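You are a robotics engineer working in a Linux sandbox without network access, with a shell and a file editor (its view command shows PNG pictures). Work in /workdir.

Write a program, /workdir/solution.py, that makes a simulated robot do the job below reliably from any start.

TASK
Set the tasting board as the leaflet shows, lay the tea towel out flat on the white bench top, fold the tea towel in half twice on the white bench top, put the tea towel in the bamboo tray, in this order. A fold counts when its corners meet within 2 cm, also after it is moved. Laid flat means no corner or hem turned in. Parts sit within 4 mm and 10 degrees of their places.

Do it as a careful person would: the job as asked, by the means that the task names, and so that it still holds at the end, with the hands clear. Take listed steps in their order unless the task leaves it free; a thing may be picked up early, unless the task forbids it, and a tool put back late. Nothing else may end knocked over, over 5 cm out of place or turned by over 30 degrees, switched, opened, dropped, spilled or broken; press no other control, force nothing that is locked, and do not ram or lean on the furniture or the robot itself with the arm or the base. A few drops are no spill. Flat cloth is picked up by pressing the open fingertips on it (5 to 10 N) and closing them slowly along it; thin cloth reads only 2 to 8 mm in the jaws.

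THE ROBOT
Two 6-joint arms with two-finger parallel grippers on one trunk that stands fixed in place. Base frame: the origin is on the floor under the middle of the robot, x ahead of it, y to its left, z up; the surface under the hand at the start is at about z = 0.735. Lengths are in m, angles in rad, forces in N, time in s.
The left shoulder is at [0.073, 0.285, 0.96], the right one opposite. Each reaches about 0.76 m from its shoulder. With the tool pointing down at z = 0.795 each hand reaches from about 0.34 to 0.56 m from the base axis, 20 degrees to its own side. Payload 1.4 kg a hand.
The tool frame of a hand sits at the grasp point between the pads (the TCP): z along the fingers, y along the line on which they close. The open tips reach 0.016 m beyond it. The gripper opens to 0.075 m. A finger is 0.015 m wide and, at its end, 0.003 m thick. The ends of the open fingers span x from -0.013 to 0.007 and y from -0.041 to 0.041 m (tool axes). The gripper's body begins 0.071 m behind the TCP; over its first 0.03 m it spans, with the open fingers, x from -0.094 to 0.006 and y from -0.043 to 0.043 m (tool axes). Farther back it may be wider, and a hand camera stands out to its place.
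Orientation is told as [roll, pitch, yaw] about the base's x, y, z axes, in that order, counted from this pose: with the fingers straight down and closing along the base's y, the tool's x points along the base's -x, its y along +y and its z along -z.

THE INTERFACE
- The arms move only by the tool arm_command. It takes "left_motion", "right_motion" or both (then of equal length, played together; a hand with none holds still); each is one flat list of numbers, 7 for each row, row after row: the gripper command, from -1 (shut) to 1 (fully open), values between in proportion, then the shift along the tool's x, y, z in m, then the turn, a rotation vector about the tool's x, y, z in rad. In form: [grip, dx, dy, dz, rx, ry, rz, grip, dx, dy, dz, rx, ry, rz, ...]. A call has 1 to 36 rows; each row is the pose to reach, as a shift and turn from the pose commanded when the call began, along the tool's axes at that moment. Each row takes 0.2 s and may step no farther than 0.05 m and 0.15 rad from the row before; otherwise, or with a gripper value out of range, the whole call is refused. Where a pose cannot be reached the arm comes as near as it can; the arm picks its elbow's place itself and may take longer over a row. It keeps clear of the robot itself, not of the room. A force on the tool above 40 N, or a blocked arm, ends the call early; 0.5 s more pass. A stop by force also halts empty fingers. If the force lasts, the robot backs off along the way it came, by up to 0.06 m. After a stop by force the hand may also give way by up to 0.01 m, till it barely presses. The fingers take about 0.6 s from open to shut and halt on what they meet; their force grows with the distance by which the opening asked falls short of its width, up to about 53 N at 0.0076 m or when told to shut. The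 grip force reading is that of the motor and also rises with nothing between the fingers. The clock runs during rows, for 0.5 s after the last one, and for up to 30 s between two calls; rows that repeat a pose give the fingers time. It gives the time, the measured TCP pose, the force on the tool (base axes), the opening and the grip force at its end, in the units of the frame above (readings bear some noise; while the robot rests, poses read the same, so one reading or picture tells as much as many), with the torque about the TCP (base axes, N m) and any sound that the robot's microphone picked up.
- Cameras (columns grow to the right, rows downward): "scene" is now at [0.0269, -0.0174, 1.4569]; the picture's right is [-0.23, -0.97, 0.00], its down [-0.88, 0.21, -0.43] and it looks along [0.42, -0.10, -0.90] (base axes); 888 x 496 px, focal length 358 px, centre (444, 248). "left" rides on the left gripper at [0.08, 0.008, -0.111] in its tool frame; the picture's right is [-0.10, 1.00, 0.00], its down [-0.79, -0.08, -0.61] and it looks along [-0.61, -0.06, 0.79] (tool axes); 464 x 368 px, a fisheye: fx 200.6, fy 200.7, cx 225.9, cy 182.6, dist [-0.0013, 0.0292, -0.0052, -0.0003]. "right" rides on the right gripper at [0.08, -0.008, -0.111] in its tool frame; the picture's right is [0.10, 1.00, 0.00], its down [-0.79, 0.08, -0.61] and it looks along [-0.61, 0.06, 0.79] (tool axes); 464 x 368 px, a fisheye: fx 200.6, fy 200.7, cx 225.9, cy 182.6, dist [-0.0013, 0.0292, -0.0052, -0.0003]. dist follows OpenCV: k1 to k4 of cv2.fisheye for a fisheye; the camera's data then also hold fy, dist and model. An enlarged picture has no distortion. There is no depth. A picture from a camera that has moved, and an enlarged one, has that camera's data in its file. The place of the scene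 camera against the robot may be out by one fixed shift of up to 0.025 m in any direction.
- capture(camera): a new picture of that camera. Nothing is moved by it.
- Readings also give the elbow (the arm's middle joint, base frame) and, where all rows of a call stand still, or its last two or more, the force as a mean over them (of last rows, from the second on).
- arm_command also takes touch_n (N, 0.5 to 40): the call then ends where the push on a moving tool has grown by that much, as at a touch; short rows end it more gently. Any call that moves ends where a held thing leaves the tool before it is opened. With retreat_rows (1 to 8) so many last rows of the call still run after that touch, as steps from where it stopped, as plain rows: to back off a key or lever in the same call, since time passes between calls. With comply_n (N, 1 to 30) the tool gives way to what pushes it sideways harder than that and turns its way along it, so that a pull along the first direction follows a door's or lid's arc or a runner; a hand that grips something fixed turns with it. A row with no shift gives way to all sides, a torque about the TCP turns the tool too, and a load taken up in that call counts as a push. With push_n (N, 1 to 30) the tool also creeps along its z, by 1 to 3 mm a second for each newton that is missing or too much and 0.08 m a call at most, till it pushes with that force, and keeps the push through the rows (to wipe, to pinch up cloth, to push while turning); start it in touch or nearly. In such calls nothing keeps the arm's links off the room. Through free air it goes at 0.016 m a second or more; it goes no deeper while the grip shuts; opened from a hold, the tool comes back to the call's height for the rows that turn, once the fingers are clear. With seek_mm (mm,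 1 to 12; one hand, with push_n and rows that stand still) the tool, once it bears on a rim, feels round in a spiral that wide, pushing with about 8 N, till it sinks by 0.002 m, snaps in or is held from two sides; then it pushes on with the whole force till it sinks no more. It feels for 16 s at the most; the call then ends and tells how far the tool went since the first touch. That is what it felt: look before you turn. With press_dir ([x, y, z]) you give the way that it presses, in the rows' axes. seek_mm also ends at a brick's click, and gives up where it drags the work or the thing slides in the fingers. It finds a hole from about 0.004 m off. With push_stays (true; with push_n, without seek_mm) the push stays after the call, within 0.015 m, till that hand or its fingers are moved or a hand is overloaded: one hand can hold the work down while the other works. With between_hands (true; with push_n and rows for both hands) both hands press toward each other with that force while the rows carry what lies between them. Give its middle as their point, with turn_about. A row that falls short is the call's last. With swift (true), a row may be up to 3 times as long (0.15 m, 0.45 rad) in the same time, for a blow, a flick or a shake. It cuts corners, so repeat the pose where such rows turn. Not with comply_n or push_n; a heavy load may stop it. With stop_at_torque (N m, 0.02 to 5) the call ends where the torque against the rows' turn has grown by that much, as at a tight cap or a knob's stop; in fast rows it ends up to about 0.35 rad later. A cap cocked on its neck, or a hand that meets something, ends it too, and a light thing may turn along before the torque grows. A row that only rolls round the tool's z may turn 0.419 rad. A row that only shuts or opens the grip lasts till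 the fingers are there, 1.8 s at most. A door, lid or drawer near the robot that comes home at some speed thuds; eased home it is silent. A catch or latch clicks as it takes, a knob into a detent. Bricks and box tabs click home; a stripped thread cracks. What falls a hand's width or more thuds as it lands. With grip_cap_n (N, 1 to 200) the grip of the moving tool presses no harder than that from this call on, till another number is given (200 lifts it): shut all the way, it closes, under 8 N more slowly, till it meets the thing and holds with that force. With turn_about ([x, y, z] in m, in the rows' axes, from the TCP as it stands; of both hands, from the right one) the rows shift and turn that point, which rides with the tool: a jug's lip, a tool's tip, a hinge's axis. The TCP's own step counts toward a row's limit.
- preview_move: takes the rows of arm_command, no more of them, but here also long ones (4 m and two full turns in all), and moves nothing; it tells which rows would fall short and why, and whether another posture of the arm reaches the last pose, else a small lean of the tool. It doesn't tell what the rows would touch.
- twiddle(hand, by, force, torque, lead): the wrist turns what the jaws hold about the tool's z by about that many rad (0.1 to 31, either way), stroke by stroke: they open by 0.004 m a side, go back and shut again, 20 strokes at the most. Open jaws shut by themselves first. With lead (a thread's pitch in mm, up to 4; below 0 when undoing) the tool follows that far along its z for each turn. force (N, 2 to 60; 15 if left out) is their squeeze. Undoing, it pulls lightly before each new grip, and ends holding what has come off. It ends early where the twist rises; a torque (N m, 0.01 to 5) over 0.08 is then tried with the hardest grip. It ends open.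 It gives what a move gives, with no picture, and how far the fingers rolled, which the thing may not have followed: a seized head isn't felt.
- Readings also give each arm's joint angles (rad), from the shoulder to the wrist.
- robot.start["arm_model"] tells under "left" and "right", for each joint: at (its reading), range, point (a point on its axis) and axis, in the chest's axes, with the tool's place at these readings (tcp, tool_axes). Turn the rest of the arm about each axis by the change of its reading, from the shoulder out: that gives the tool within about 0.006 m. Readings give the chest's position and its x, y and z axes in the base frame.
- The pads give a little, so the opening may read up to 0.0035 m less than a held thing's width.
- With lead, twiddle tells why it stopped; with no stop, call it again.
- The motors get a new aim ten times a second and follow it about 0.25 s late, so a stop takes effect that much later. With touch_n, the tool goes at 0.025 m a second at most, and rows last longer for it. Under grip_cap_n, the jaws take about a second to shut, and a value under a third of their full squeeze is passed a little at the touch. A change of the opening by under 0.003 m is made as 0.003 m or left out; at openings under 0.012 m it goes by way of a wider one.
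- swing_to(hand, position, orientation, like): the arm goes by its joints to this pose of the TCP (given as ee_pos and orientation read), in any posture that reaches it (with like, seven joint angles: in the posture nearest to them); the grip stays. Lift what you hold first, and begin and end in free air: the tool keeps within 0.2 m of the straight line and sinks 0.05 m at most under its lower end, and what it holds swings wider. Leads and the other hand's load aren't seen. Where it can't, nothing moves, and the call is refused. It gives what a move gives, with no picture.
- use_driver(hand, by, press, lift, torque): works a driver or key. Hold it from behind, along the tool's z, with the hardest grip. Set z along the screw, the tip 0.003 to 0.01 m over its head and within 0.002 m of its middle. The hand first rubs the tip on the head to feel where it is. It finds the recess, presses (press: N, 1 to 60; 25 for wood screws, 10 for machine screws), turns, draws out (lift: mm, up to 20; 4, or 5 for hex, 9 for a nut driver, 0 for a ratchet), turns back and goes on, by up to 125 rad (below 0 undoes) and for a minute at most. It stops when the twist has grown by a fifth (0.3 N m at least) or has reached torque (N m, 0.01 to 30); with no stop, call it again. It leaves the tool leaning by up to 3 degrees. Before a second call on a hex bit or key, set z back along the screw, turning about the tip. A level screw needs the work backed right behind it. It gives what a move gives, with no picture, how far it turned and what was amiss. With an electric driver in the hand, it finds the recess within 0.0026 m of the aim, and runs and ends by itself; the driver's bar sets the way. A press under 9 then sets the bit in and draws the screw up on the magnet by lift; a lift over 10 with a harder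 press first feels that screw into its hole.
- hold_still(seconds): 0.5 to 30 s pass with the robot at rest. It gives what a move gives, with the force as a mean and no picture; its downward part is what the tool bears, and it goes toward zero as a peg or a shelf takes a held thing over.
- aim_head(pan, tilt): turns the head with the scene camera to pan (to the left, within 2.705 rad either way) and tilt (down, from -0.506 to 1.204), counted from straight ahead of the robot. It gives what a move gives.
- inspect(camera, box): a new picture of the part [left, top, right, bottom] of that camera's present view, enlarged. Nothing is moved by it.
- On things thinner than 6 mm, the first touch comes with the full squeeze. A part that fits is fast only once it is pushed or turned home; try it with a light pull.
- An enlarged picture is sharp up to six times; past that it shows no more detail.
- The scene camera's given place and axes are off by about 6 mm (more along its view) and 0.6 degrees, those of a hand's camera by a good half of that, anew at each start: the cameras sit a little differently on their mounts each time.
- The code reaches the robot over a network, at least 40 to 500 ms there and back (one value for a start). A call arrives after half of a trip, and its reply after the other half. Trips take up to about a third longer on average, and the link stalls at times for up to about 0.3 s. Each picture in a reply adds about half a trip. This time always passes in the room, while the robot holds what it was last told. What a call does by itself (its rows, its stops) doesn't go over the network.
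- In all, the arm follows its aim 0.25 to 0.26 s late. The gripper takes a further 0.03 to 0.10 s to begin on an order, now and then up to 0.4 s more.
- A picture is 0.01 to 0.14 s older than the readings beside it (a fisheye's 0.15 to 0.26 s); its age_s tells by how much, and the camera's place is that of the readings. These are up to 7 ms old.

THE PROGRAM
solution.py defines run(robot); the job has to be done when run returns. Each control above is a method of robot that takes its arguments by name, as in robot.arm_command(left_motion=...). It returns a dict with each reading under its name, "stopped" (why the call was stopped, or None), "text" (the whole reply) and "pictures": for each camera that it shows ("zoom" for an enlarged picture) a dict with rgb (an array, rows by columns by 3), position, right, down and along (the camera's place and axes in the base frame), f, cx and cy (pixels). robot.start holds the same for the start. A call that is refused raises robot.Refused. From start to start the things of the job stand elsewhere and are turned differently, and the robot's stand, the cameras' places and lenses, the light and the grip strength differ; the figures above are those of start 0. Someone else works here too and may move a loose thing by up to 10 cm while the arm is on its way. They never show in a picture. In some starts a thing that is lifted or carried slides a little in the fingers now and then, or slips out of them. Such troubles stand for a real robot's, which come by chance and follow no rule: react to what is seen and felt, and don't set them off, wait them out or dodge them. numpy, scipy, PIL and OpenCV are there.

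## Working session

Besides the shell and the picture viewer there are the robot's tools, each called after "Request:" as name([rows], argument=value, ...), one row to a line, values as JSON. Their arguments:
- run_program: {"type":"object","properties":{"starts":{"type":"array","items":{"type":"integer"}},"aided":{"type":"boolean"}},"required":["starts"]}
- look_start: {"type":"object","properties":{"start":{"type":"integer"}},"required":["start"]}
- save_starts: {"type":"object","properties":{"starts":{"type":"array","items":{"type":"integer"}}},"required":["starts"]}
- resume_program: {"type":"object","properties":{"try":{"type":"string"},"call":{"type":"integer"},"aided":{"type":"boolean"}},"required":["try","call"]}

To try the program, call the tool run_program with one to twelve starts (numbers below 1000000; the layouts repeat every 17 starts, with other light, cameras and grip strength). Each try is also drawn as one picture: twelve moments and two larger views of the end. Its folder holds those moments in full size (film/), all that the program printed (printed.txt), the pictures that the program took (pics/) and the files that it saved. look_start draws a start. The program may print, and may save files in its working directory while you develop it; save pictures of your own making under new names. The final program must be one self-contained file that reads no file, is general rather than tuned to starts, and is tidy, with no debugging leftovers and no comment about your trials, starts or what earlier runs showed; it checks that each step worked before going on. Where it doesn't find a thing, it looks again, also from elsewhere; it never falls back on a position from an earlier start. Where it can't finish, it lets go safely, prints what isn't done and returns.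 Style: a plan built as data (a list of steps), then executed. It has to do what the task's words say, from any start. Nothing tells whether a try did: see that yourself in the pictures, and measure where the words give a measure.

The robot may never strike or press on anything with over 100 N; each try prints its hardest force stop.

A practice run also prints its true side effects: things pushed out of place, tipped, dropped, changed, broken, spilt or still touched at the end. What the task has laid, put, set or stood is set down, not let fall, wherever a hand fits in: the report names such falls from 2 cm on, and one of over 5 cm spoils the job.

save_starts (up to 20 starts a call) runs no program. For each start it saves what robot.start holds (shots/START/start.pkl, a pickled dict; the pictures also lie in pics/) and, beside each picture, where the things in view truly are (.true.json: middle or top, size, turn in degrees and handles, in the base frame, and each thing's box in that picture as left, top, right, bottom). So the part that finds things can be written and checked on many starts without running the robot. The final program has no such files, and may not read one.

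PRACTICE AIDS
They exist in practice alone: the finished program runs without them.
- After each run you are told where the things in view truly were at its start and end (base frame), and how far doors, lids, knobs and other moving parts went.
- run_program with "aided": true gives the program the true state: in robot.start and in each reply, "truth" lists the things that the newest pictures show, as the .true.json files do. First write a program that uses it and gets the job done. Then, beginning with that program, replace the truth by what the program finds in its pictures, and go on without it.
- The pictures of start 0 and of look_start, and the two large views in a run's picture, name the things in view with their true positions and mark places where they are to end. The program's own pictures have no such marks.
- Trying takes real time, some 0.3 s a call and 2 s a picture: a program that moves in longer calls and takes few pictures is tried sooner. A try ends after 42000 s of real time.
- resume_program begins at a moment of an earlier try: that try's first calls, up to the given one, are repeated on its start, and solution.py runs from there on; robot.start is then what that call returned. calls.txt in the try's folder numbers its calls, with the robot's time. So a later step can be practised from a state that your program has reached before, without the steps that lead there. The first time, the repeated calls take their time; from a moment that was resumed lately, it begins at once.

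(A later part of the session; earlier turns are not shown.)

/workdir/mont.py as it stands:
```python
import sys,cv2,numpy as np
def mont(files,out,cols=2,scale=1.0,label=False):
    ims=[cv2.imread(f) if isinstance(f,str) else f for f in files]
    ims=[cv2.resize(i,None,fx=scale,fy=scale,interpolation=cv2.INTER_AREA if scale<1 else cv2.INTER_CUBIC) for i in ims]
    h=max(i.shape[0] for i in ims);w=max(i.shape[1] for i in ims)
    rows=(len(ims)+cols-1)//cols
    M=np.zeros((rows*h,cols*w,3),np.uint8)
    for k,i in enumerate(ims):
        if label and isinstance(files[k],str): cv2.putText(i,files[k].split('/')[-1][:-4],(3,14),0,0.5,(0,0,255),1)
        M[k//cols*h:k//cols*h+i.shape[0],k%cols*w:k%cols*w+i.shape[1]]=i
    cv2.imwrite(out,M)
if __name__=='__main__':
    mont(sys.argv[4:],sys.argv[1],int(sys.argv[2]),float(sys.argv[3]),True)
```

```bash
cd /workdir; cat src/a_base.py src/b_arm.py; cat dev/x2.py dev/x8.py dev/variants.py dev/hook.py dev/build.py
```

```text
"""Sets the tasting board, then spreads, folds and puts away the tea towel."""
import contextlib
import itertools
import math
import re
from collections import namedtuple

import cv2
import numpy as np
from scipy import ndimage
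from scipy.optimize import minimize
from scipy.spatial.transform import Rotation

# ---------------------------------------------------------------- geometry

UP = np.array([0.0, 0.0, 1.0])
TOOL_DOWN = np.diag([-1.0, 1.0, -1.0])
BENCH_Z = 0.735


class Trouble(Exception):
    """A step can't go on as it is."""


class Undone(Trouble):
    """What the steps before should have left is not there."""


class Pose(namedtuple("Pose", "p R")):
    """A place and axes; a @ b chains two poses, a(points) maps points."""

    def __matmul__(self, other):
        return Pose(self.p + self.R @ other.p, self.R @ other.R)

    def __call__(self, points):
        return np.asarray(points, float) @ self.R.T + self.p

    def inverse(self):
        return Pose(-self.R.T @ self.p, self.R.T)

    def shifted(self, by):
        return Pose(self.p + by, self.R)

    def at_height(self, z):
        return Pose(at(self.p, z), self.R)

    def toward(self, other, share):
        return Pose(self.p + share * (other.p - self.p), self.R @ rot(share * rotvec(self.R.T @ other.R)))

    @property
    def yaw(self):
        return bearing(self.R[:, 0])


def norm(v):
    return np.linalg.norm(v, axis=-1)


def unit(v):
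    v = np.asarray(v, float)
    return v / np.maximum(norm(v), 1e-12)[..., None]


def at(xy, z):
    return np.array([xy[0], xy[1], z], float)


def lifted(xy, z):
    xy = np.asarray(xy, float)[..., :2]
    return np.concatenate([xy, np.broadcast_to(z, xy.shape[:-1])[..., None]], -1)


def rot(v):
    return cv2.Rodrigues(np.asarray(v, float))[0]


def rotvec(R):
    return Rotation.from_matrix(R).as_rotvec()


def turn_between(a, b):
    """The smallest rotation that takes direction a to direction b."""
    axis = np.cross(a, b)
    return rot(unit(axis) * math.atan2(norm(axis), a @ b))


def wrap(angle):
    return (angle + np.pi) % (2 * np.pi) - np.pi


def heading(angle):
    return np.stack([np.cos(angle), np.sin(angle)], -1)


def bearing(v):
    return math.atan2(v[1], v[0])


def across(v):
    return np.array([-v[1], v[0]])


def upright(p, yaw=0.0):
    return Pose(np.asarray(p, float), rot(UP * yaw))


def tool_axes(yaw, lean=0.0, roll=0.0):
    """Fingers down, then leaning forward toward the heading yaw."""
    return rot(UP * yaw) @ rot([0, -lean, 0]) @ rot([roll, 0, 0]) @ TOOL_DOWN


def floats(values):
    return [float(v) for v in values]
# ---------------------------------------------------------------- the arms

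SIDES = {"left": 1.0, "right": -1.0}
OTHER = {"left": "right", "right": "left"}
JOINT_LOW = np.array([-2.583, -1.536, 0.035, -1.536, 0.035, -2.059])
JOINT_HIGH = np.array([3.019, 2.059, 3.054, 1.536, 3.107, 2.059])
JOINT_STIFFNESS = np.array([80.0, 80.0, 80.0, 10.0, 10.0, 10.0])
JOINT_DRAG = np.array([0.004, 0.013, 0.011, 0.007, 0.006, 0.006])  # how far friction holds a joint back
UPPER_ARM, FOREARM, FOREARM_BEND = 0.264, math.hypot(0.06, 0.245), math.atan2(0.06, 0.245)
FULL_OPENING, TIP = 0.075, 0.016
FALLS_SHORT = re.compile(r"(left|right) hand out of reach.*?row (\d+).*?short by ([\d.]+) m")
# Balls (x, y, z, radius) in the tool's axes that the robot keeps off its own body.
HULL = np.array([[0.083, 0, -0.135, 0.019], [-0.011, 0.039, -0.045, 0.03], [-0.011, -0.039, -0.045, 0.03],
                 [-0.07, 0.017, -0.079, 0.05], [-0.07, -0.017, -0.079, 0.05], [-0.044, 0, -0.168, 0.059]])


def shoulder(hand):
    return np.array([0.06, 0.3 * SIDES[hand], 0.96])


def joints_for(hand, pose):
    """The elbow-up joint angles for a pose of the tool; out of reach, those of the stretched arm."""
    side, x, z = SIDES[hand], pose.R[:, 0], pose.R[:, 2]
    wrist = pose.p - 0.1664 * z - 0.044 * x - shoulder(hand)
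    swing = bearing(wrist)
    c, s = math.cos(swing), math.sin(swing)
    pitch = math.atan2(z[0] * c + z[1] * s, z[2]) % (2 * math.pi)
    out = wrist[0] * c + wrist[1] * s - 0.074 * math.sin(pitch) - 0.02
    up = wrist[2] - 0.074 * math.cos(pitch)
    cosine = (out * out + up * up - UPPER_ARM ** 2 - FOREARM ** 2) / (2 * UPPER_ARM * FOREARM)
    bend = math.acos(min(max(cosine, -1), 1))
    lift = math.atan2(out, up) - math.atan2(FOREARM * math.sin(bend), UPPER_ARM + FOREARM * math.cos(bend))
    elbow = bend + FOREARM_BEND
    axis = np.array([c * math.cos(pitch), s * math.cos(pitch), -math.sin(pitch)])
    return np.array([-side * swing, lift, elbow, wrap(pitch - lift - elbow),
                     math.acos(min(max(side * (z[0] * s - z[1] * c), -1), 1)),
                     side * math.atan2(axis @ pose.R[:, 1], axis @ x)])


def slack(hand, pose):
    """How easily an arm takes a pose: 0 at the end of its reach or of a joint's range, 1 and more with ease."""
    q = joints_for(hand, pose)
    spare = (UPPER_ARM + FOREARM) * (1 - math.cos((q[2] - FOREARM_BEND) / 2))
    return min((q - JOINT_LOW).min() / 0.2, (JOINT_HIGH - q).min() / 0.2, (spare - 0.004) / 0.03)


def body_gap(hand, pose):
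    """How far a hand is from where the robot would stop it short of its base or the arm's mount."""
    points = pose(HULL[:, :3])
    outside = np.abs(points - [0, 0, 0.5]) - [0.16, 0.43, 0.372]
    base = norm(np.maximum(outside, 0)) + np.minimum(outside.max(-1), 0)
    mount = np.hypot(norm((points - shoulder(hand))[:, :2]), np.maximum(points[:, 2] - 1.0, 0)) - 0.059
    return (np.minimum(base, mount) - HULL[:, 3]).min()


def arm_at(hand, q):
    """The tool's pose, the joints' places and the joints' axes at these angles."""
    s = SIDES[hand]
    points = np.array([[0.06, 0.3 * s, 0.92], [0.08, 0.3 * s, 0.96], [0.08, 0.3 * s, 1.224], [0.02, 0.3 * s, 1.469],
                       [0.02, 0.3 * s, 1.543], [0.02, 0.3 * s, 1.543], [0.064, 0.1336 * s, 1.543]])
    axes = np.array([[0, 0, -s], [0, 1, 0], [0, 1, 0], [0, 1, 0], [-s, 0, 0], [0, 1, 0]])
    R = np.array([[1, 0, 0], [0, 0, -s], [0, s, 0]])
    for j in range(6):
        turn = rot(axes[j] * q[j])
        points[j + 1:] = (points[j + 1:] - points[j]) @ turn.T + points[j]
        axes[j + 1:] = axes[j + 1:] @ turn.T
        R = turn @ R
    return Pose(points[6], R), points[:6], axes


def wrist_axes(hand, pose):
    """The directions about which the wrist's three joints turn the tool."""
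    z = pose.R[:, 2]
    pitch = at(across(heading(bearing(pose([-0.044, 0, -0.1664]) - shoulder(hand)))), 0)
    return np.array([pitch, unit(np.cross(pitch, z)), z])


def wind_up(hand, q, force):
    """The joints' extra lead that makes the tool press with this force."""
    tool, points, axes = arm_at(hand, q)
    return np.cross(axes, tool.p - points) @ force / JOINT_STIFFNESS


def rows_between(a, b, pace, turn):
    return max(1, math.ceil(norm(b.p - a.p) / pace), math.ceil(norm(rotvec(a.R.T @ b.R)) / turn))


class Stopped(Trouble):
    """The robot ended a move early."""


class Rig:
    """The robot, with moves that make up for the friction in its soft joints and for its readings' errors.

    Poses are as the scene camera has the room; readings and aims are as the robot has them."""

    def __init__(self, robot):
        self.robot = robot
        self.state = dict(robot.start)
        self.aim = {hand: self.reading(hand) for hand in SIDES}
        self.opening = {hand: self.width(hand) for hand in SIDES}
        self.drag = {hand: np.zeros(6) for hand in SIDES}
        self.offset = {hand: np.zeros(3) for hand in SIDES}
        self.twist = {hand: np.zeros(3) for hand in SIDES}
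        self.friction = {hand: JOINT_DRAG for hand in SIDES}
        self.unsure = set()  # the hands whose aims the robot may have changed
        self.camera_shift = {camera: np.zeros(3) for camera in ("scene", *SIDES)}

    def call(self, tool, **arguments):
        try:
            reply = getattr(self.robot, tool)(**arguments)
        except self.robot.Refused as refusal:
            raise Trouble(f"{tool} was refused: {refusal}") from None
        self.state.update(reply)
        return reply

    def reading(self, hand):
        turn = Rotation.from_euler("xyz", self.state[hand + "_orientation"]).as_matrix()
        return Pose(np.array(self.state[hand + "_ee_pos"], float), turn @ TOOL_DOWN)

    def wrist_error(self, hand, reading):
        return rot(self.twist[hand] @ wrist_axes(hand, reading))

    def pose(self, hand):
        reading = self.reading(hand)
        return Pose(reading.p + self.offset[hand], self.wrist_error(hand, reading) @ reading.R)

    def as_read(self, hand, pose):
        reading = pose
        for _ in range(2):
            reading = Pose(pose.p - self.offset[hand], self.wrist_error(hand, reading).T @ pose.R)
        return reading

    def slack(self, hand, pose):
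        pose = self.as_read(hand, pose)
        return min(slack(hand, pose), (body_gap(hand, pose) - 0.012) / 0.015)

    def can_go(self, routes):
        """Whether the robot would take the hands through these poses together."""
        legs, motions = max(map(len, routes.values())), {}
        for hand, way in routes.items():
            poses = [way[min(leg, len(way) - 1)] for leg in np.unique(np.linspace(0, legs - 1, 36).round().astype(int))]
            turn, rows = np.zeros(3), []
            for step in (self.aim[hand].inverse() @ self.as_read(hand, pose) for pose in poses):
                short = rotvec(step.R)
                turn = min(short, short - 2 * np.pi * unit(short), key=lambda each: norm(each - turn))
                rows += [0.0, *step.p, *turn]
            motions[hand + "_motion"] = floats(rows)
        try:
            text = self.robot.preview_move(**motions)["text"]
            dbg("PREVIEW", text[:300] if "fall short" in text else "ok")
            return "fall short" not in text
        except self.robot.Refused:
            return True

    def width(self, hand):
        return self.state[hand + "_gripper_width"]

    def elbow_up(self, hand):
        """Whether the arm stands in the posture that the moves here reckon with."""
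        angles = np.delete(self.state[hand + "_joint angles"], 2)
        return np.abs(angles - joints_for(hand, self.reading(hand))).max() < 0.15

    def lead(self, hand):
        return joints_for(hand, self.aim[hand]) - joints_for(hand, self.reading(hand))

    def view(self, camera, picture, white=None):
        view = View(picture, white, self.camera_shift[camera])
        if camera in SIDES:
            view.pose = self.pose(camera) @ self.reading(camera).inverse() @ view.pose
        return view

    def look(self, camera):
        if camera in SIDES:
            self.call("hold_still", seconds=0.5)
        return self.view(camera, self.call("capture", camera=camera)["pictures"][camera])

    def zoom(self, camera, view, points):
        reply = self.call("inspect", camera=camera, box=view.box_round(points))
        return self.view(camera, reply["pictures"]["zoom"], view.white)

    def shift_camera(self, camera, views, by):
        """Corrects a camera's given place, for these views and from now on."""
        self.camera_shift[camera] = self.camera_shift[camera] + views[0].pose.R.T @ by
        for view in views:
            view.pose = view.pose.shifted(by)

    def register(self, hand, views, seen, known):
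        """Corrects a hand's pose and its camera's views so that a thing seen by it is where it is known to be."""
        change = known @ seen.inverse()
        tool, reading = change @ self.pose(hand), self.reading(hand)
        self.offset[hand] = tool.p - reading.p
        self.twist[hand] = np.linalg.solve(wrist_axes(hand, reading).T, rotvec(tool.R @ reading.R.T))
        for view in views:
            view.pose = change @ view.pose

    def swing(self, hand, pose):
        pose = self.as_read(hand, pose)
        angles = Rotation.from_matrix(pose.R @ TOOL_DOWN).as_euler("xyz")
        like = np.insert(joints_for(hand, pose), 2, 0.0)
        reply = self.call("swing_to", hand=hand, position=floats(pose.p), orientation=floats(angles), like=floats(like))
        self.aim[hand] = self.reading(hand) if reply["stopped"] else pose
        self.drag[hand] = np.clip(self.lead(hand), -JOINT_DRAG, JOINT_DRAG)
        if reply["stopped"]:
            raise Stopped(reply["stopped"])
        self.unsure.discard(hand)

    def play(self, rows, **options):
        """Sends rows of (aim, opening) to one hand or both; goes on past a row that the robot misses by a little."""
        while any(rows.values()):
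            motions = {}
            for hand in rows:
                steps = [(self.aim[hand].inverse() @ aim, opening) for aim, opening in rows[hand][:36]]
                motions[hand + "_motion"] = floats(
                    v for step, opening in steps
                    for v in (np.clip(2 * opening / FULL_OPENING - 1, -1, 1), *step.p, *rotvec(step.R)))
            reply = self.call("arm_command", **motions, **options)
            short = {hand: (int(row), float(by)) for hand, row, by in FALLS_SHORT.findall(reply["text"])}
            count = min([len(steps)] + [row for row, _ in short.values()])
            failure = reply["stopped"] or next((f"the {hand} hand's way is out of reach" for hand in short
                                                if short[hand][1] > 0.012), None)
            for hand in rows:
                before = rows[hand][count - 2][0] if count > 1 else self.aim[hand]
                aim, self.opening[hand] = rows[hand][count - 1]
                if hand in short:
                    aim = aim.toward(before, min(short[hand][1] / max(norm(aim.p - before.p), 1e-4), 1.0))
                self.aim[hand] = self.reading(hand) if failure else aim
            if failure or short:
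                self.unsure.update(rows)
            if failure:
                raise Stopped(failure)
            rows = self.spaced({hand: each[count:] for hand, each in rows.items()}, options.get("swift", False))

    def move(self, routes, opening=None, pace=0.03, turn=0.11, press=0.0, then_press=0.0):
        """Takes hands from where they are through poses; they may press down all the way, or at its end.

        The pace, in m a row, may be given for each leg."""
        legs = range(max(map(len, routes.values())))
        paces = np.broadcast_to(pace, len(legs))
        routes = {hand: [self.reading(hand)] + [self.as_read(hand, way[min(leg, len(way) - 1)]) for leg in legs]
                  for hand, way in routes.items()}
        counts = [max(rows_between(*way[leg:leg + 2], paces[leg], turn) for way in routes.values()) for leg in legs]
        rows = {}
        for hand, way in routes.items():
            poses = [way[leg].toward(way[leg + 1], (k + 1) / counts[leg]) for leg in legs for k in range(counts[leg])]
            q, drag, aims = joints_for(hand, way[0]), self.drag[hand], []
            for pose in poses:
                last, q = q, joints_for(hand, pose)
                drag = np.clip(drag + 8 * (q - last), -JOINT_DRAG, JOINT_DRAG)
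                aims.append(self.ahead(hand, pose, drag + wind_up(hand, q, -press * UP) if press else drag))
            if then_press:
                aims.append(self.ahead(hand, poses[-1], drag + wind_up(hand, q, -then_press * UP)))
            self.drag[hand] = drag
            goal = self.opening[hand] if opening is None else opening
            rows[hand] = list(zip(aims, np.linspace(self.opening[hand], goal, len(aims) + 1)[1:]))
        swift = bool(paces.max() > 0.05)
        self.play(self.spaced(rows, swift), **({"swift": True} if swift else {}))

    @staticmethod
    def ahead(hand, pose, lead):
        """The aim that lies ahead of a pose by these joint angles."""
        q = joints_for(hand, pose)
        return arm_at(hand, q + lead)[0] @ (arm_at(hand, q)[0].inverse() @ pose)

    def spaced(self, rows, swift=False):
        """The rows, with more put in where a step would be too long."""
        result, last = {hand: [] for hand in rows}, {hand: self.aim[hand] for hand in rows}
        longest = np.array([0.049, 0.148]) * (3 if swift else 1)
        for row in zip(*rows.values()):
            count = max(rows_between(last[hand], aim, *longest) for hand, (aim, _) in zip(rows, row))
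            for hand, (aim, opening) in zip(rows, row):
                result[hand] += [(last[hand].toward(aim, (k + 1) / count), opening) for k in range(count)]
                last[hand] = aim
        return result

    def settle(self, hand, pose, sink=False, press=0.0):
        """Backs a hand off and brings it down onto a pose close by; with sink, it only goes on down, and may press.

        Each joint turns the same way every time, so that its friction and play repeat."""
        pose = self.as_read(hand, pose)
        rise = joints_for(hand, pose.shifted(0.007 * UP)) - joints_for(hand, pose)
        way = np.where(rise < -1e-5, -1.0, 1.0)
        lead, back = -way * self.friction[hand], rise + 0.006 * way
        if sink:
            aims = [self.ahead(hand, self.reading(hand).toward(pose, share), lead) for share in (0.25, 0.5, 0.75, 1)]
            if press:
                aims.append(self.ahead(hand, pose, lead + wind_up(hand, joints_for(hand, pose), -press * UP)))
        else:
            leads = [back + 1.5 * way * JOINT_DRAG] * 2 + [lead + share * back for share in (1, 0.6, 0.3, 0)]
            aims = [self.ahead(hand, pose, each) for each in leads]
        self.play(self.spaced({hand: [(aim, self.opening[hand]) for aim in aims]}))
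        self.drag[hand] = -way * JOINT_DRAG
        if not sink:
            felt = np.clip(-way * self.lead(hand), -0.03, 0.045)
            self.friction[hand] = 0.35 * self.friction[hand] + 0.65 * felt

    def grip(self, hands, opening, rows=1, **options):
        self.play({hand: [(self.aim[hand], w) for w in np.linspace(self.opening[hand], opening, rows + 1)[1:]]
                   for hand in hands}, **options)
import os
START=int(os.getcwd().rsplit('start',1)[1].split('_')[0]) if 'start' in os.getcwd() else 0
RUN=int(os.path.basename(os.getcwd())[:3]) if 'start' in os.getcwd() else 0
V=dict(crease_in=0.005,last=True,rows=12,press2=0.0,peek=False,rise=0.0,beyond=0.008,skim=0.05,hold=1.0,openings=(0.048,0.041),neat=0.025,under=0.045,hover=0.004,over=0.048,folds=[],f1={},f2={},tea=True,skip=0,stop=99,limit=7000,redo=1)
VARIANTS={}
exec(open('/workdir/dev/variants.py').read())
V.update(VARIANTS.get(START,{})); V.update(VARIANTS.get(('run',RUN),{}))
class TimeUp(Exception): pass
_look=look_at_towel
def look_at_towel(job,layers=1):
    c=_look(job,layers)
    if 'start' in os.getcwd() and _time.time()-_S['t0']>V['limit']: raise TimeUp
    return c
def report(name,ok):
    t=_towel()
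    if t:
        C=np.array(t['own_corners']); d=(np.sort(norm(C[:,None]-C)[np.triu_indices(4,1)])*1000).round().astype(int)
        txt=f"{name[:9]} {'' if ok else 'FAILED'} {t.get('lies_open')} {d[:2] if d[-1]>200 else d[-3:]} t={_time.time()-_S['t0']:.0f}"
        print(txt) if name in('spread','fold_once','fold_again','check_tray') else dbg('PRINT',txt)
def main(robot):
    job=Job(robot); dbg('V',START,V); number=0; redo=V['redo']; names=[s.name for s in PLAN]
    while number<len(PLAN) and number<=V['stop']:
        step=PLAN[number]
        if step.action is place_part and not V['tea'] or 0<number<V['skip']: number+=1; continue
        dbg('STEP',step.name)
        if V['skip'] and number:
            job.place=choose_place(job); job.folds=[np.array(f,float) for f in V['folds']]; V['skip']=0
            for hand in SIDES: tune(job,hand)
        try: ok=carry_out(job,step)
        except TimeUp: print('time up in',step.name); break
        if number>5: report(step.action.__name__,ok)
        if ok or step.action is place_part: number+=1
        elif step.redo and redo: redo-=1; number=names.index(step.redo)
        else: break
def restore():
    K=_pickle.load(open(f'/workdir/dev/keep_{V["src"]}.pkl','rb')); return K
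def sums(i0):
    M=_S.get('marks',[])[i0:]; g={m['tag']:m for m in M}
    if 'pressed' in g and 'shut' in g and 'hung' in g and 'out' in g:
        p=g['pressed']; T=Pose(*p['tools']['left']); u=unit(T.R[:2,1]); s=np.sign((p['C'][:,:2]-T.p[:2])@u)
        f=lambda a:np.round(a*1000).astype(int).tolist()
        return f"from{f(np.abs((p['C'][:,:2]-T.p[:2])@u)*s)} in{f(-s*((g['shut']['C']-p['C'])[:,:2]@u))} w{[round(w*1e3,1) for w in g['shut']['w'].values()]} tip{[round((tips_of(Pose(*t))[2]-BENCH_Z)*1e3) for t in g['shut']['tools'].values()]} z{f(g['hung']['C'][:,2]-BENCH_Z)}"
    return ''
def main(robot):
    job=Job(robot); K=restore(); rig=job.rig
    rig.offset.update(K['offset']); rig.twist.update(K['twist']); rig.camera_shift.update(K['shift']); job.tuned=set(SIDES); job.sighted=set(SIDES)
    Job.loose_parts=lambda s,v:[]
    job.survey(); job.placed={x.name:x.place for x in SEATS}; job.place=choose_place(job); job.folds=[np.array(f,float) for f in V['folds']]
    for step in [next(s for s in PLAN if s.action.__name__==a) for a in V['steps']]:
        dbg('STEP',step.name); i0=len(_S.get('marks',[]))
        try: ok=carry_out(job,step)
        except TimeUp: print('time up'); break
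        report(step.action.__name__,ok)
        if not ok: break
    if V['last']: look_at_towel(job,4)
V.update(src='037_start208',folds=[[0,1]],steps=['press_crease','fold_again'],peek=True)
VARIANTS={('run',55):dict(rise=0.001,f2=dict(insets=(0.018,0.018),openings=(0.042,0.070),gathered=0.014)),
('run',56):dict(rise=0.001,f2=dict(insets=(0.015,0.018),openings=(0.070,0.070),gathered=0.014)),
('run',57):dict(rise=0.0,f2=dict(insets=(0.018,0.018),openings=(0.039,0.067),gathered=0.012))}
import time as _time, pickle as _pickle, traceback as _tb
np.set_printoptions(precision=3,suppress=True,linewidth=200)
_log=open('dbg.txt','w'); _S=dict(n=0,rig=None,t0=_time.time(),views=[])
def _towel():
    t=[x for x in _S.get('truth') or [] if x['name']=='tea towel' and 'own_corners' in x]; return t[0] if t else None
def dbg(*a):
    if a and isinstance(a[0],str) and a[0]=='TRUE':
        t=_towel(); r=_S['rig']
        if not t: return
        C=np.array(t['own_corners']); _S.setdefault('marks',[]).append(dict(n=_S['n'],tag=a[1],C=C,open=t.get('lies_open'),top=t['top_z'],tools={h:tuple(r.pose(h)) for h in SIDES},w={h:r.width(h) for h in SIDES}))
        a=a+(t.get('lies_open'),t['top_z'],(C*1000).round().astype(int).tolist(),*[(h[0],(tips_of(r.pose(h))*1000).round().astype(int).tolist(),round(r.width(h)*1000,1)) for h in SIDES if r.pose(h).p[0]>0.1])
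    r=_S['rig']; t=r.state.get('clock',0) if r else 0
    print(f"{_S['n']:4d} {t:6.1f}",*[np.round(x,4) if isinstance(x,(float,np.ndarray,np.floating)) else x for x in a],file=_log,flush=True)
_call=Rig.call
def _c(self,tool,**k):
    _S['rig']=self; r=_call(self,tool,**k); _S['n']+=1
    if tool=='arm_command':
        _S.setdefault('calls',[]).append(dict(n=_S['n'],k=k,aim={h:tuple(self.aim[h]) for h in SIDES},st={a:b for a,b in r.items() if a not in('pictures','truth')}))
        if r['stopped'] or 'out of reach' in r['text']: dbg('STOP',(r['stopped'] or '')[:80],*[(h[0],self.pose(h).p.round(3).tolist(),r[h+'_contact_force']) for h in SIDES],'gap %.3f'%arms_gap({h:self.reading(h) for h in SIDES},hand_balls(0.03)))
    if r.get('truth') is not None: _S['truth']=r['truth']
    return r
Rig.call=_c
_view=Rig.view
def _v(self,camera,picture,white=None):
    v=_view(self,camera,picture,white)
    _S['views'].append(dict(n=_S['n'],cam=camera,pic={k:(cv2.imencode('.png',x)[1] if k=='rgb' else x) for k,x in picture.items()},white=v.white,pose=tuple(v.pose),truth=_S.get('truth'),tools={h:tuple(self.pose(h)) for h in SIDES},state={k:x for k,x in self.state.items() if k not in('pictures','text','truth','arm_model')}))
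    return v
Rig.view=_v
_print=print
def print(*a,**k):
    if 'file' not in k:
        dbg('PRINT',*a)
        if str(a[0]).startswith('lay the towel out flat:'): return
    _print(*a,**k)
_run=run
def run(robot):
    try: globals().get('main',_run)(robot)
    except Exception:
        dbg(_tb.format_exc()); _print(_tb.format_exc()[-600:])
    finally:
        _pickle.dump(_S['views'],open('views.pkl','wb')); _pickle.dump(_S.get('marks',[]),open('marks.pkl','wb')); _pickle.dump(_S.get('calls',[]),open('calls.pkl','wb')); _print('real',int(_time.time()-_S['t0']),'clock',_S['rig'].state.get('clock'),'calls',_S['n'])
"""build.py [final | extra.py ...]: joins src/ into solution.py"""
import sys,glob,re
src='\n\n'.join(open(f).read() for f in sorted(glob.glob('/workdir/src/*.py')))
if sys.argv[1:]==['final']:
    src=re.sub(r'(?m)^ *(else:\n *)?dbg\(.*\n(?= *\S|\n)',lambda m:'',src) if False else src
    src=re.sub(r'(?m)^( *)else:\n\1    dbg\(.*\n(?!\1    )','',src)
    src=re.sub(r'(?m)^ *dbg\(.*\n','',src)
else:
    src+='\n\n'+open('/workdir/dev/hook.py').read()+''.join('\n\n'+open(f).read() for f in sys.argv[1:])
compile(src,'solution.py','exec')
open('/workdir/solution.py','w').write(src); print(len(src.splitlines()),'lines')

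import ast as _ast, collections as _c
_t=_ast.parse(''.join(open(f).read()+'\n' for f in sorted(__import__('glob').glob('/workdir/src/*.py'))))
_n=[x.name for x in _t.body if isinstance(x,(_ast.FunctionDef,_ast.ClassDef))]+[t.id for x in _t.body if isinstance(x,_ast.Assign) for T in x.targets for t in _ast.walk(T) if isinstance(t,_ast.Name)]
_d=[k for k,v in _c.Counter(_n).items() if v>1]
assert not _d,('DUPLICATE NAMES',_d)
```

```bash
cd /workdir; ls; ls runs 2>/dev/null | head -0; cat dev/rr.py dev/tv.py dev/lib.py
```

```text
dev
mont.py
pics
runs
shots
solution.py
src
src_v2
src_v3
src_v4
src_v5
src_v6
src_v7
src_v8
start0
import pickle,sys,glob,re,numpy as np
def rounds(run):
    M=pickle.load(open(run+'/marks.pkl','rb')); L=open(run+'/dbg.txt').read().splitlines()
    lays=[(int(l.split()[0]),l.split()[3],l.split()[4]) for l in L if ' LAY ' in l]
    out=[]
    for i,(n,act,ins) in enumerate(lays):
        n1=lays[i+1][0] if i+1<len(lays) else 10**6
        before=[m for m in M if m['tag']=='look' and m['n']<=n][-1]
        ms=[m for m in M if n<m['n']<=n1]; after=next((m for m in ms if m['tag']=='look'),None)
        if after: ms=[m for m in ms if m['n']<=after['n']]
        g={}
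        for m in ms: g.setdefault(m['tag'],m)
        err=[l.split(':',1)[1].strip()[:30] for l in L if ' PRINT lay the' in l and n<int(l.split()[0])<=(after['n'] if after else n1)]
        out.append(dict(n=n,act=act,ins=ins,before=before,after=after,g=g,err=err))
    return out
def tips(t):
    p,R=t; return p+R@[0.0065*np.clip(-4*R[2,0],-1,1),0,0.016]
if __name__=='__main__':
  for run in sys.argv[1:]:
    print('==',run)
    for r in rounds('/workdir/runs/'+run):
        g=r['g']; s=''
        if 'pressed' in g:
            m=g['pressed']; ids=[]
            for h in('left','right'):
                p,R=m['tools'][h]; t=tips((p,R)); w=m['w'][h]; F=[t+R[:,1]*w/2,t-R[:,1]*w/2]
                d=np.array([[np.linalg.norm((f-c)[:2]) for c in m['C']] for f in F]).min(0); k=d.argmin(); ids.append(k)
                s+=f" {h[0]}:c{k}@{d[k]*1e3:3.0f} ln{np.arccos(-R[2,2]):.1f}"
            s+=' adj' if (ids[0]-ids[1])%2 else ' dia' if ids[0]!=ids[1] else ' same'
        if 'shut' in g: s+=' w %.1f %.1f'%tuple(g['shut']['w'][h]*1e3 for h in('left','right'))
        if 'hung' in g: m=g['hung']; s+=' ap %.0f'%(1e3*np.linalg.norm(tips(m['tools']['left'])-tips(m['tools']['right'])))
        print(f"{r['n']:5d} {r['act'][:4]}{'H' if r['ins']!='0.011' else ' '} {r['before']['open']}->{r['after']['open'] if r['after'] else None}",s,*r['err'])
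from lib import *
from t16 import cloth_of
# tv.py cols size RUN:n ...  towel from above (x up, y left) with quad, true corners, and the fingertips of the next press
ims=[]; S=int(sys.argv[2])
for a in sys.argv[3:]:
    run,n=a.split(':'); V=views(run+'*'); ks=[k for k in V if V[k]['cam']=='scene']; k=max(ks) if n=='end' else min(ks,key=lambda k:abs(k-int(n))); e=V[k]; v=view_of(e); c=cloth_of(v)
    q=c.quad(); mid=q.mean(0); R=np.abs(c.line-mid).max()+0.015
    g=np.linspace(R,-R,S); P=np.stack([*np.meshgrid(mid[0]+g,mid[1]+g,indexing='ij'),np.full((S,S),0.738)],-1)
    uv=v.project(P.reshape(-1,3)).reshape(S,S,2).astype(np.float32); im=cv2.remap(v.rgb.astype(np.float32),uv[...,0],uv[...,1],cv2.INTER_CUBIC)[...,::-1]
    im=np.clip(im*330,0,255).astype(np.uint8).copy(); px=lambda p:tuple(int(round(t)) for t in ((mid+R-np.array(p)[:2])/(2*R)*(S-1))[::-1])
    M=pickle.load(open(glob.glob(f'../runs/{run}*')[0]+'/marks.pkl','rb')); p=[m for m in M if m['tag']=='pressed' and k<m['n']<k+45]
    for h,t in (p[0]['tools'].items() if p else []):
        T=Pose(*t)
        for s in(-1,1): cv2.circle(im,px(tips_of(T)+s*p[0]['w'][h]/2*T.R[:,1]),3,(0,140,255),-1)
    for m in [*middles_of(q),*q]: cv2.circle(im,px(m),2,(255,0,0),-1)
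    t=[x for x in e['truth'] or [] if x['name']=='tea towel' and 'own_corners' in x]
    for p in (t[0]['own_corners'] if t else []): cv2.circle(im,px(p),2,(0,0,255),-1)
    cv2.putText(im,f'{run} {k}',(3,14),0,.5,(0,0,255),1); ims.append(im); print(run,k,(middles_of(q)*1e3).round().tolist(),(sides_of(q)*1e3).round())
mont(ims,'../pics/a.png',int(sys.argv[1]),1)
import glob as _g
def dbg(*a): print('   #',*[np.round(x,4) if isinstance(x,(float,np.ndarray,np.floating)) else x for x in a])
for _f in sorted(_g.glob('/workdir/src/*.py')):
    exec(compile(open(_f).read(),_f,'exec'))
import pickle,sys,glob
sys.path.insert(0,'/workdir')
from mont import mont
np.set_printoptions(precision=4,suppress=True,linewidth=170)
def bgr(v): return np.clip(v.rgb[...,::-1]*200,0,255).astype(np.uint8).copy()
def dots(im,uv,c=(0,0,255),r=1):
    for p in np.asarray(uv).reshape(-1,2):
        if np.all(np.abs(p)<5000): cv2.circle(im,(int(round(p[0]*16)),int(round(p[1]*16))),int(r*16),c,-1,cv2.LINE_AA,4)
    return im
def tr(e,name): return [t for t in e['truth'] if t['name']==name and 'centre' in t]
def views(run):
    V=pickle.load(open(glob.glob(f'/workdir/runs/{run}')[0]+'/views.pkl','rb')); return {e['n']:e for e in V}
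def view_of(e):
    p=dict(e['pic']); p['rgb']=cv2.imdecode(p['rgb'],-1); v=View(p,e['white']); v.pose=Pose(*e['pose']); return v
```

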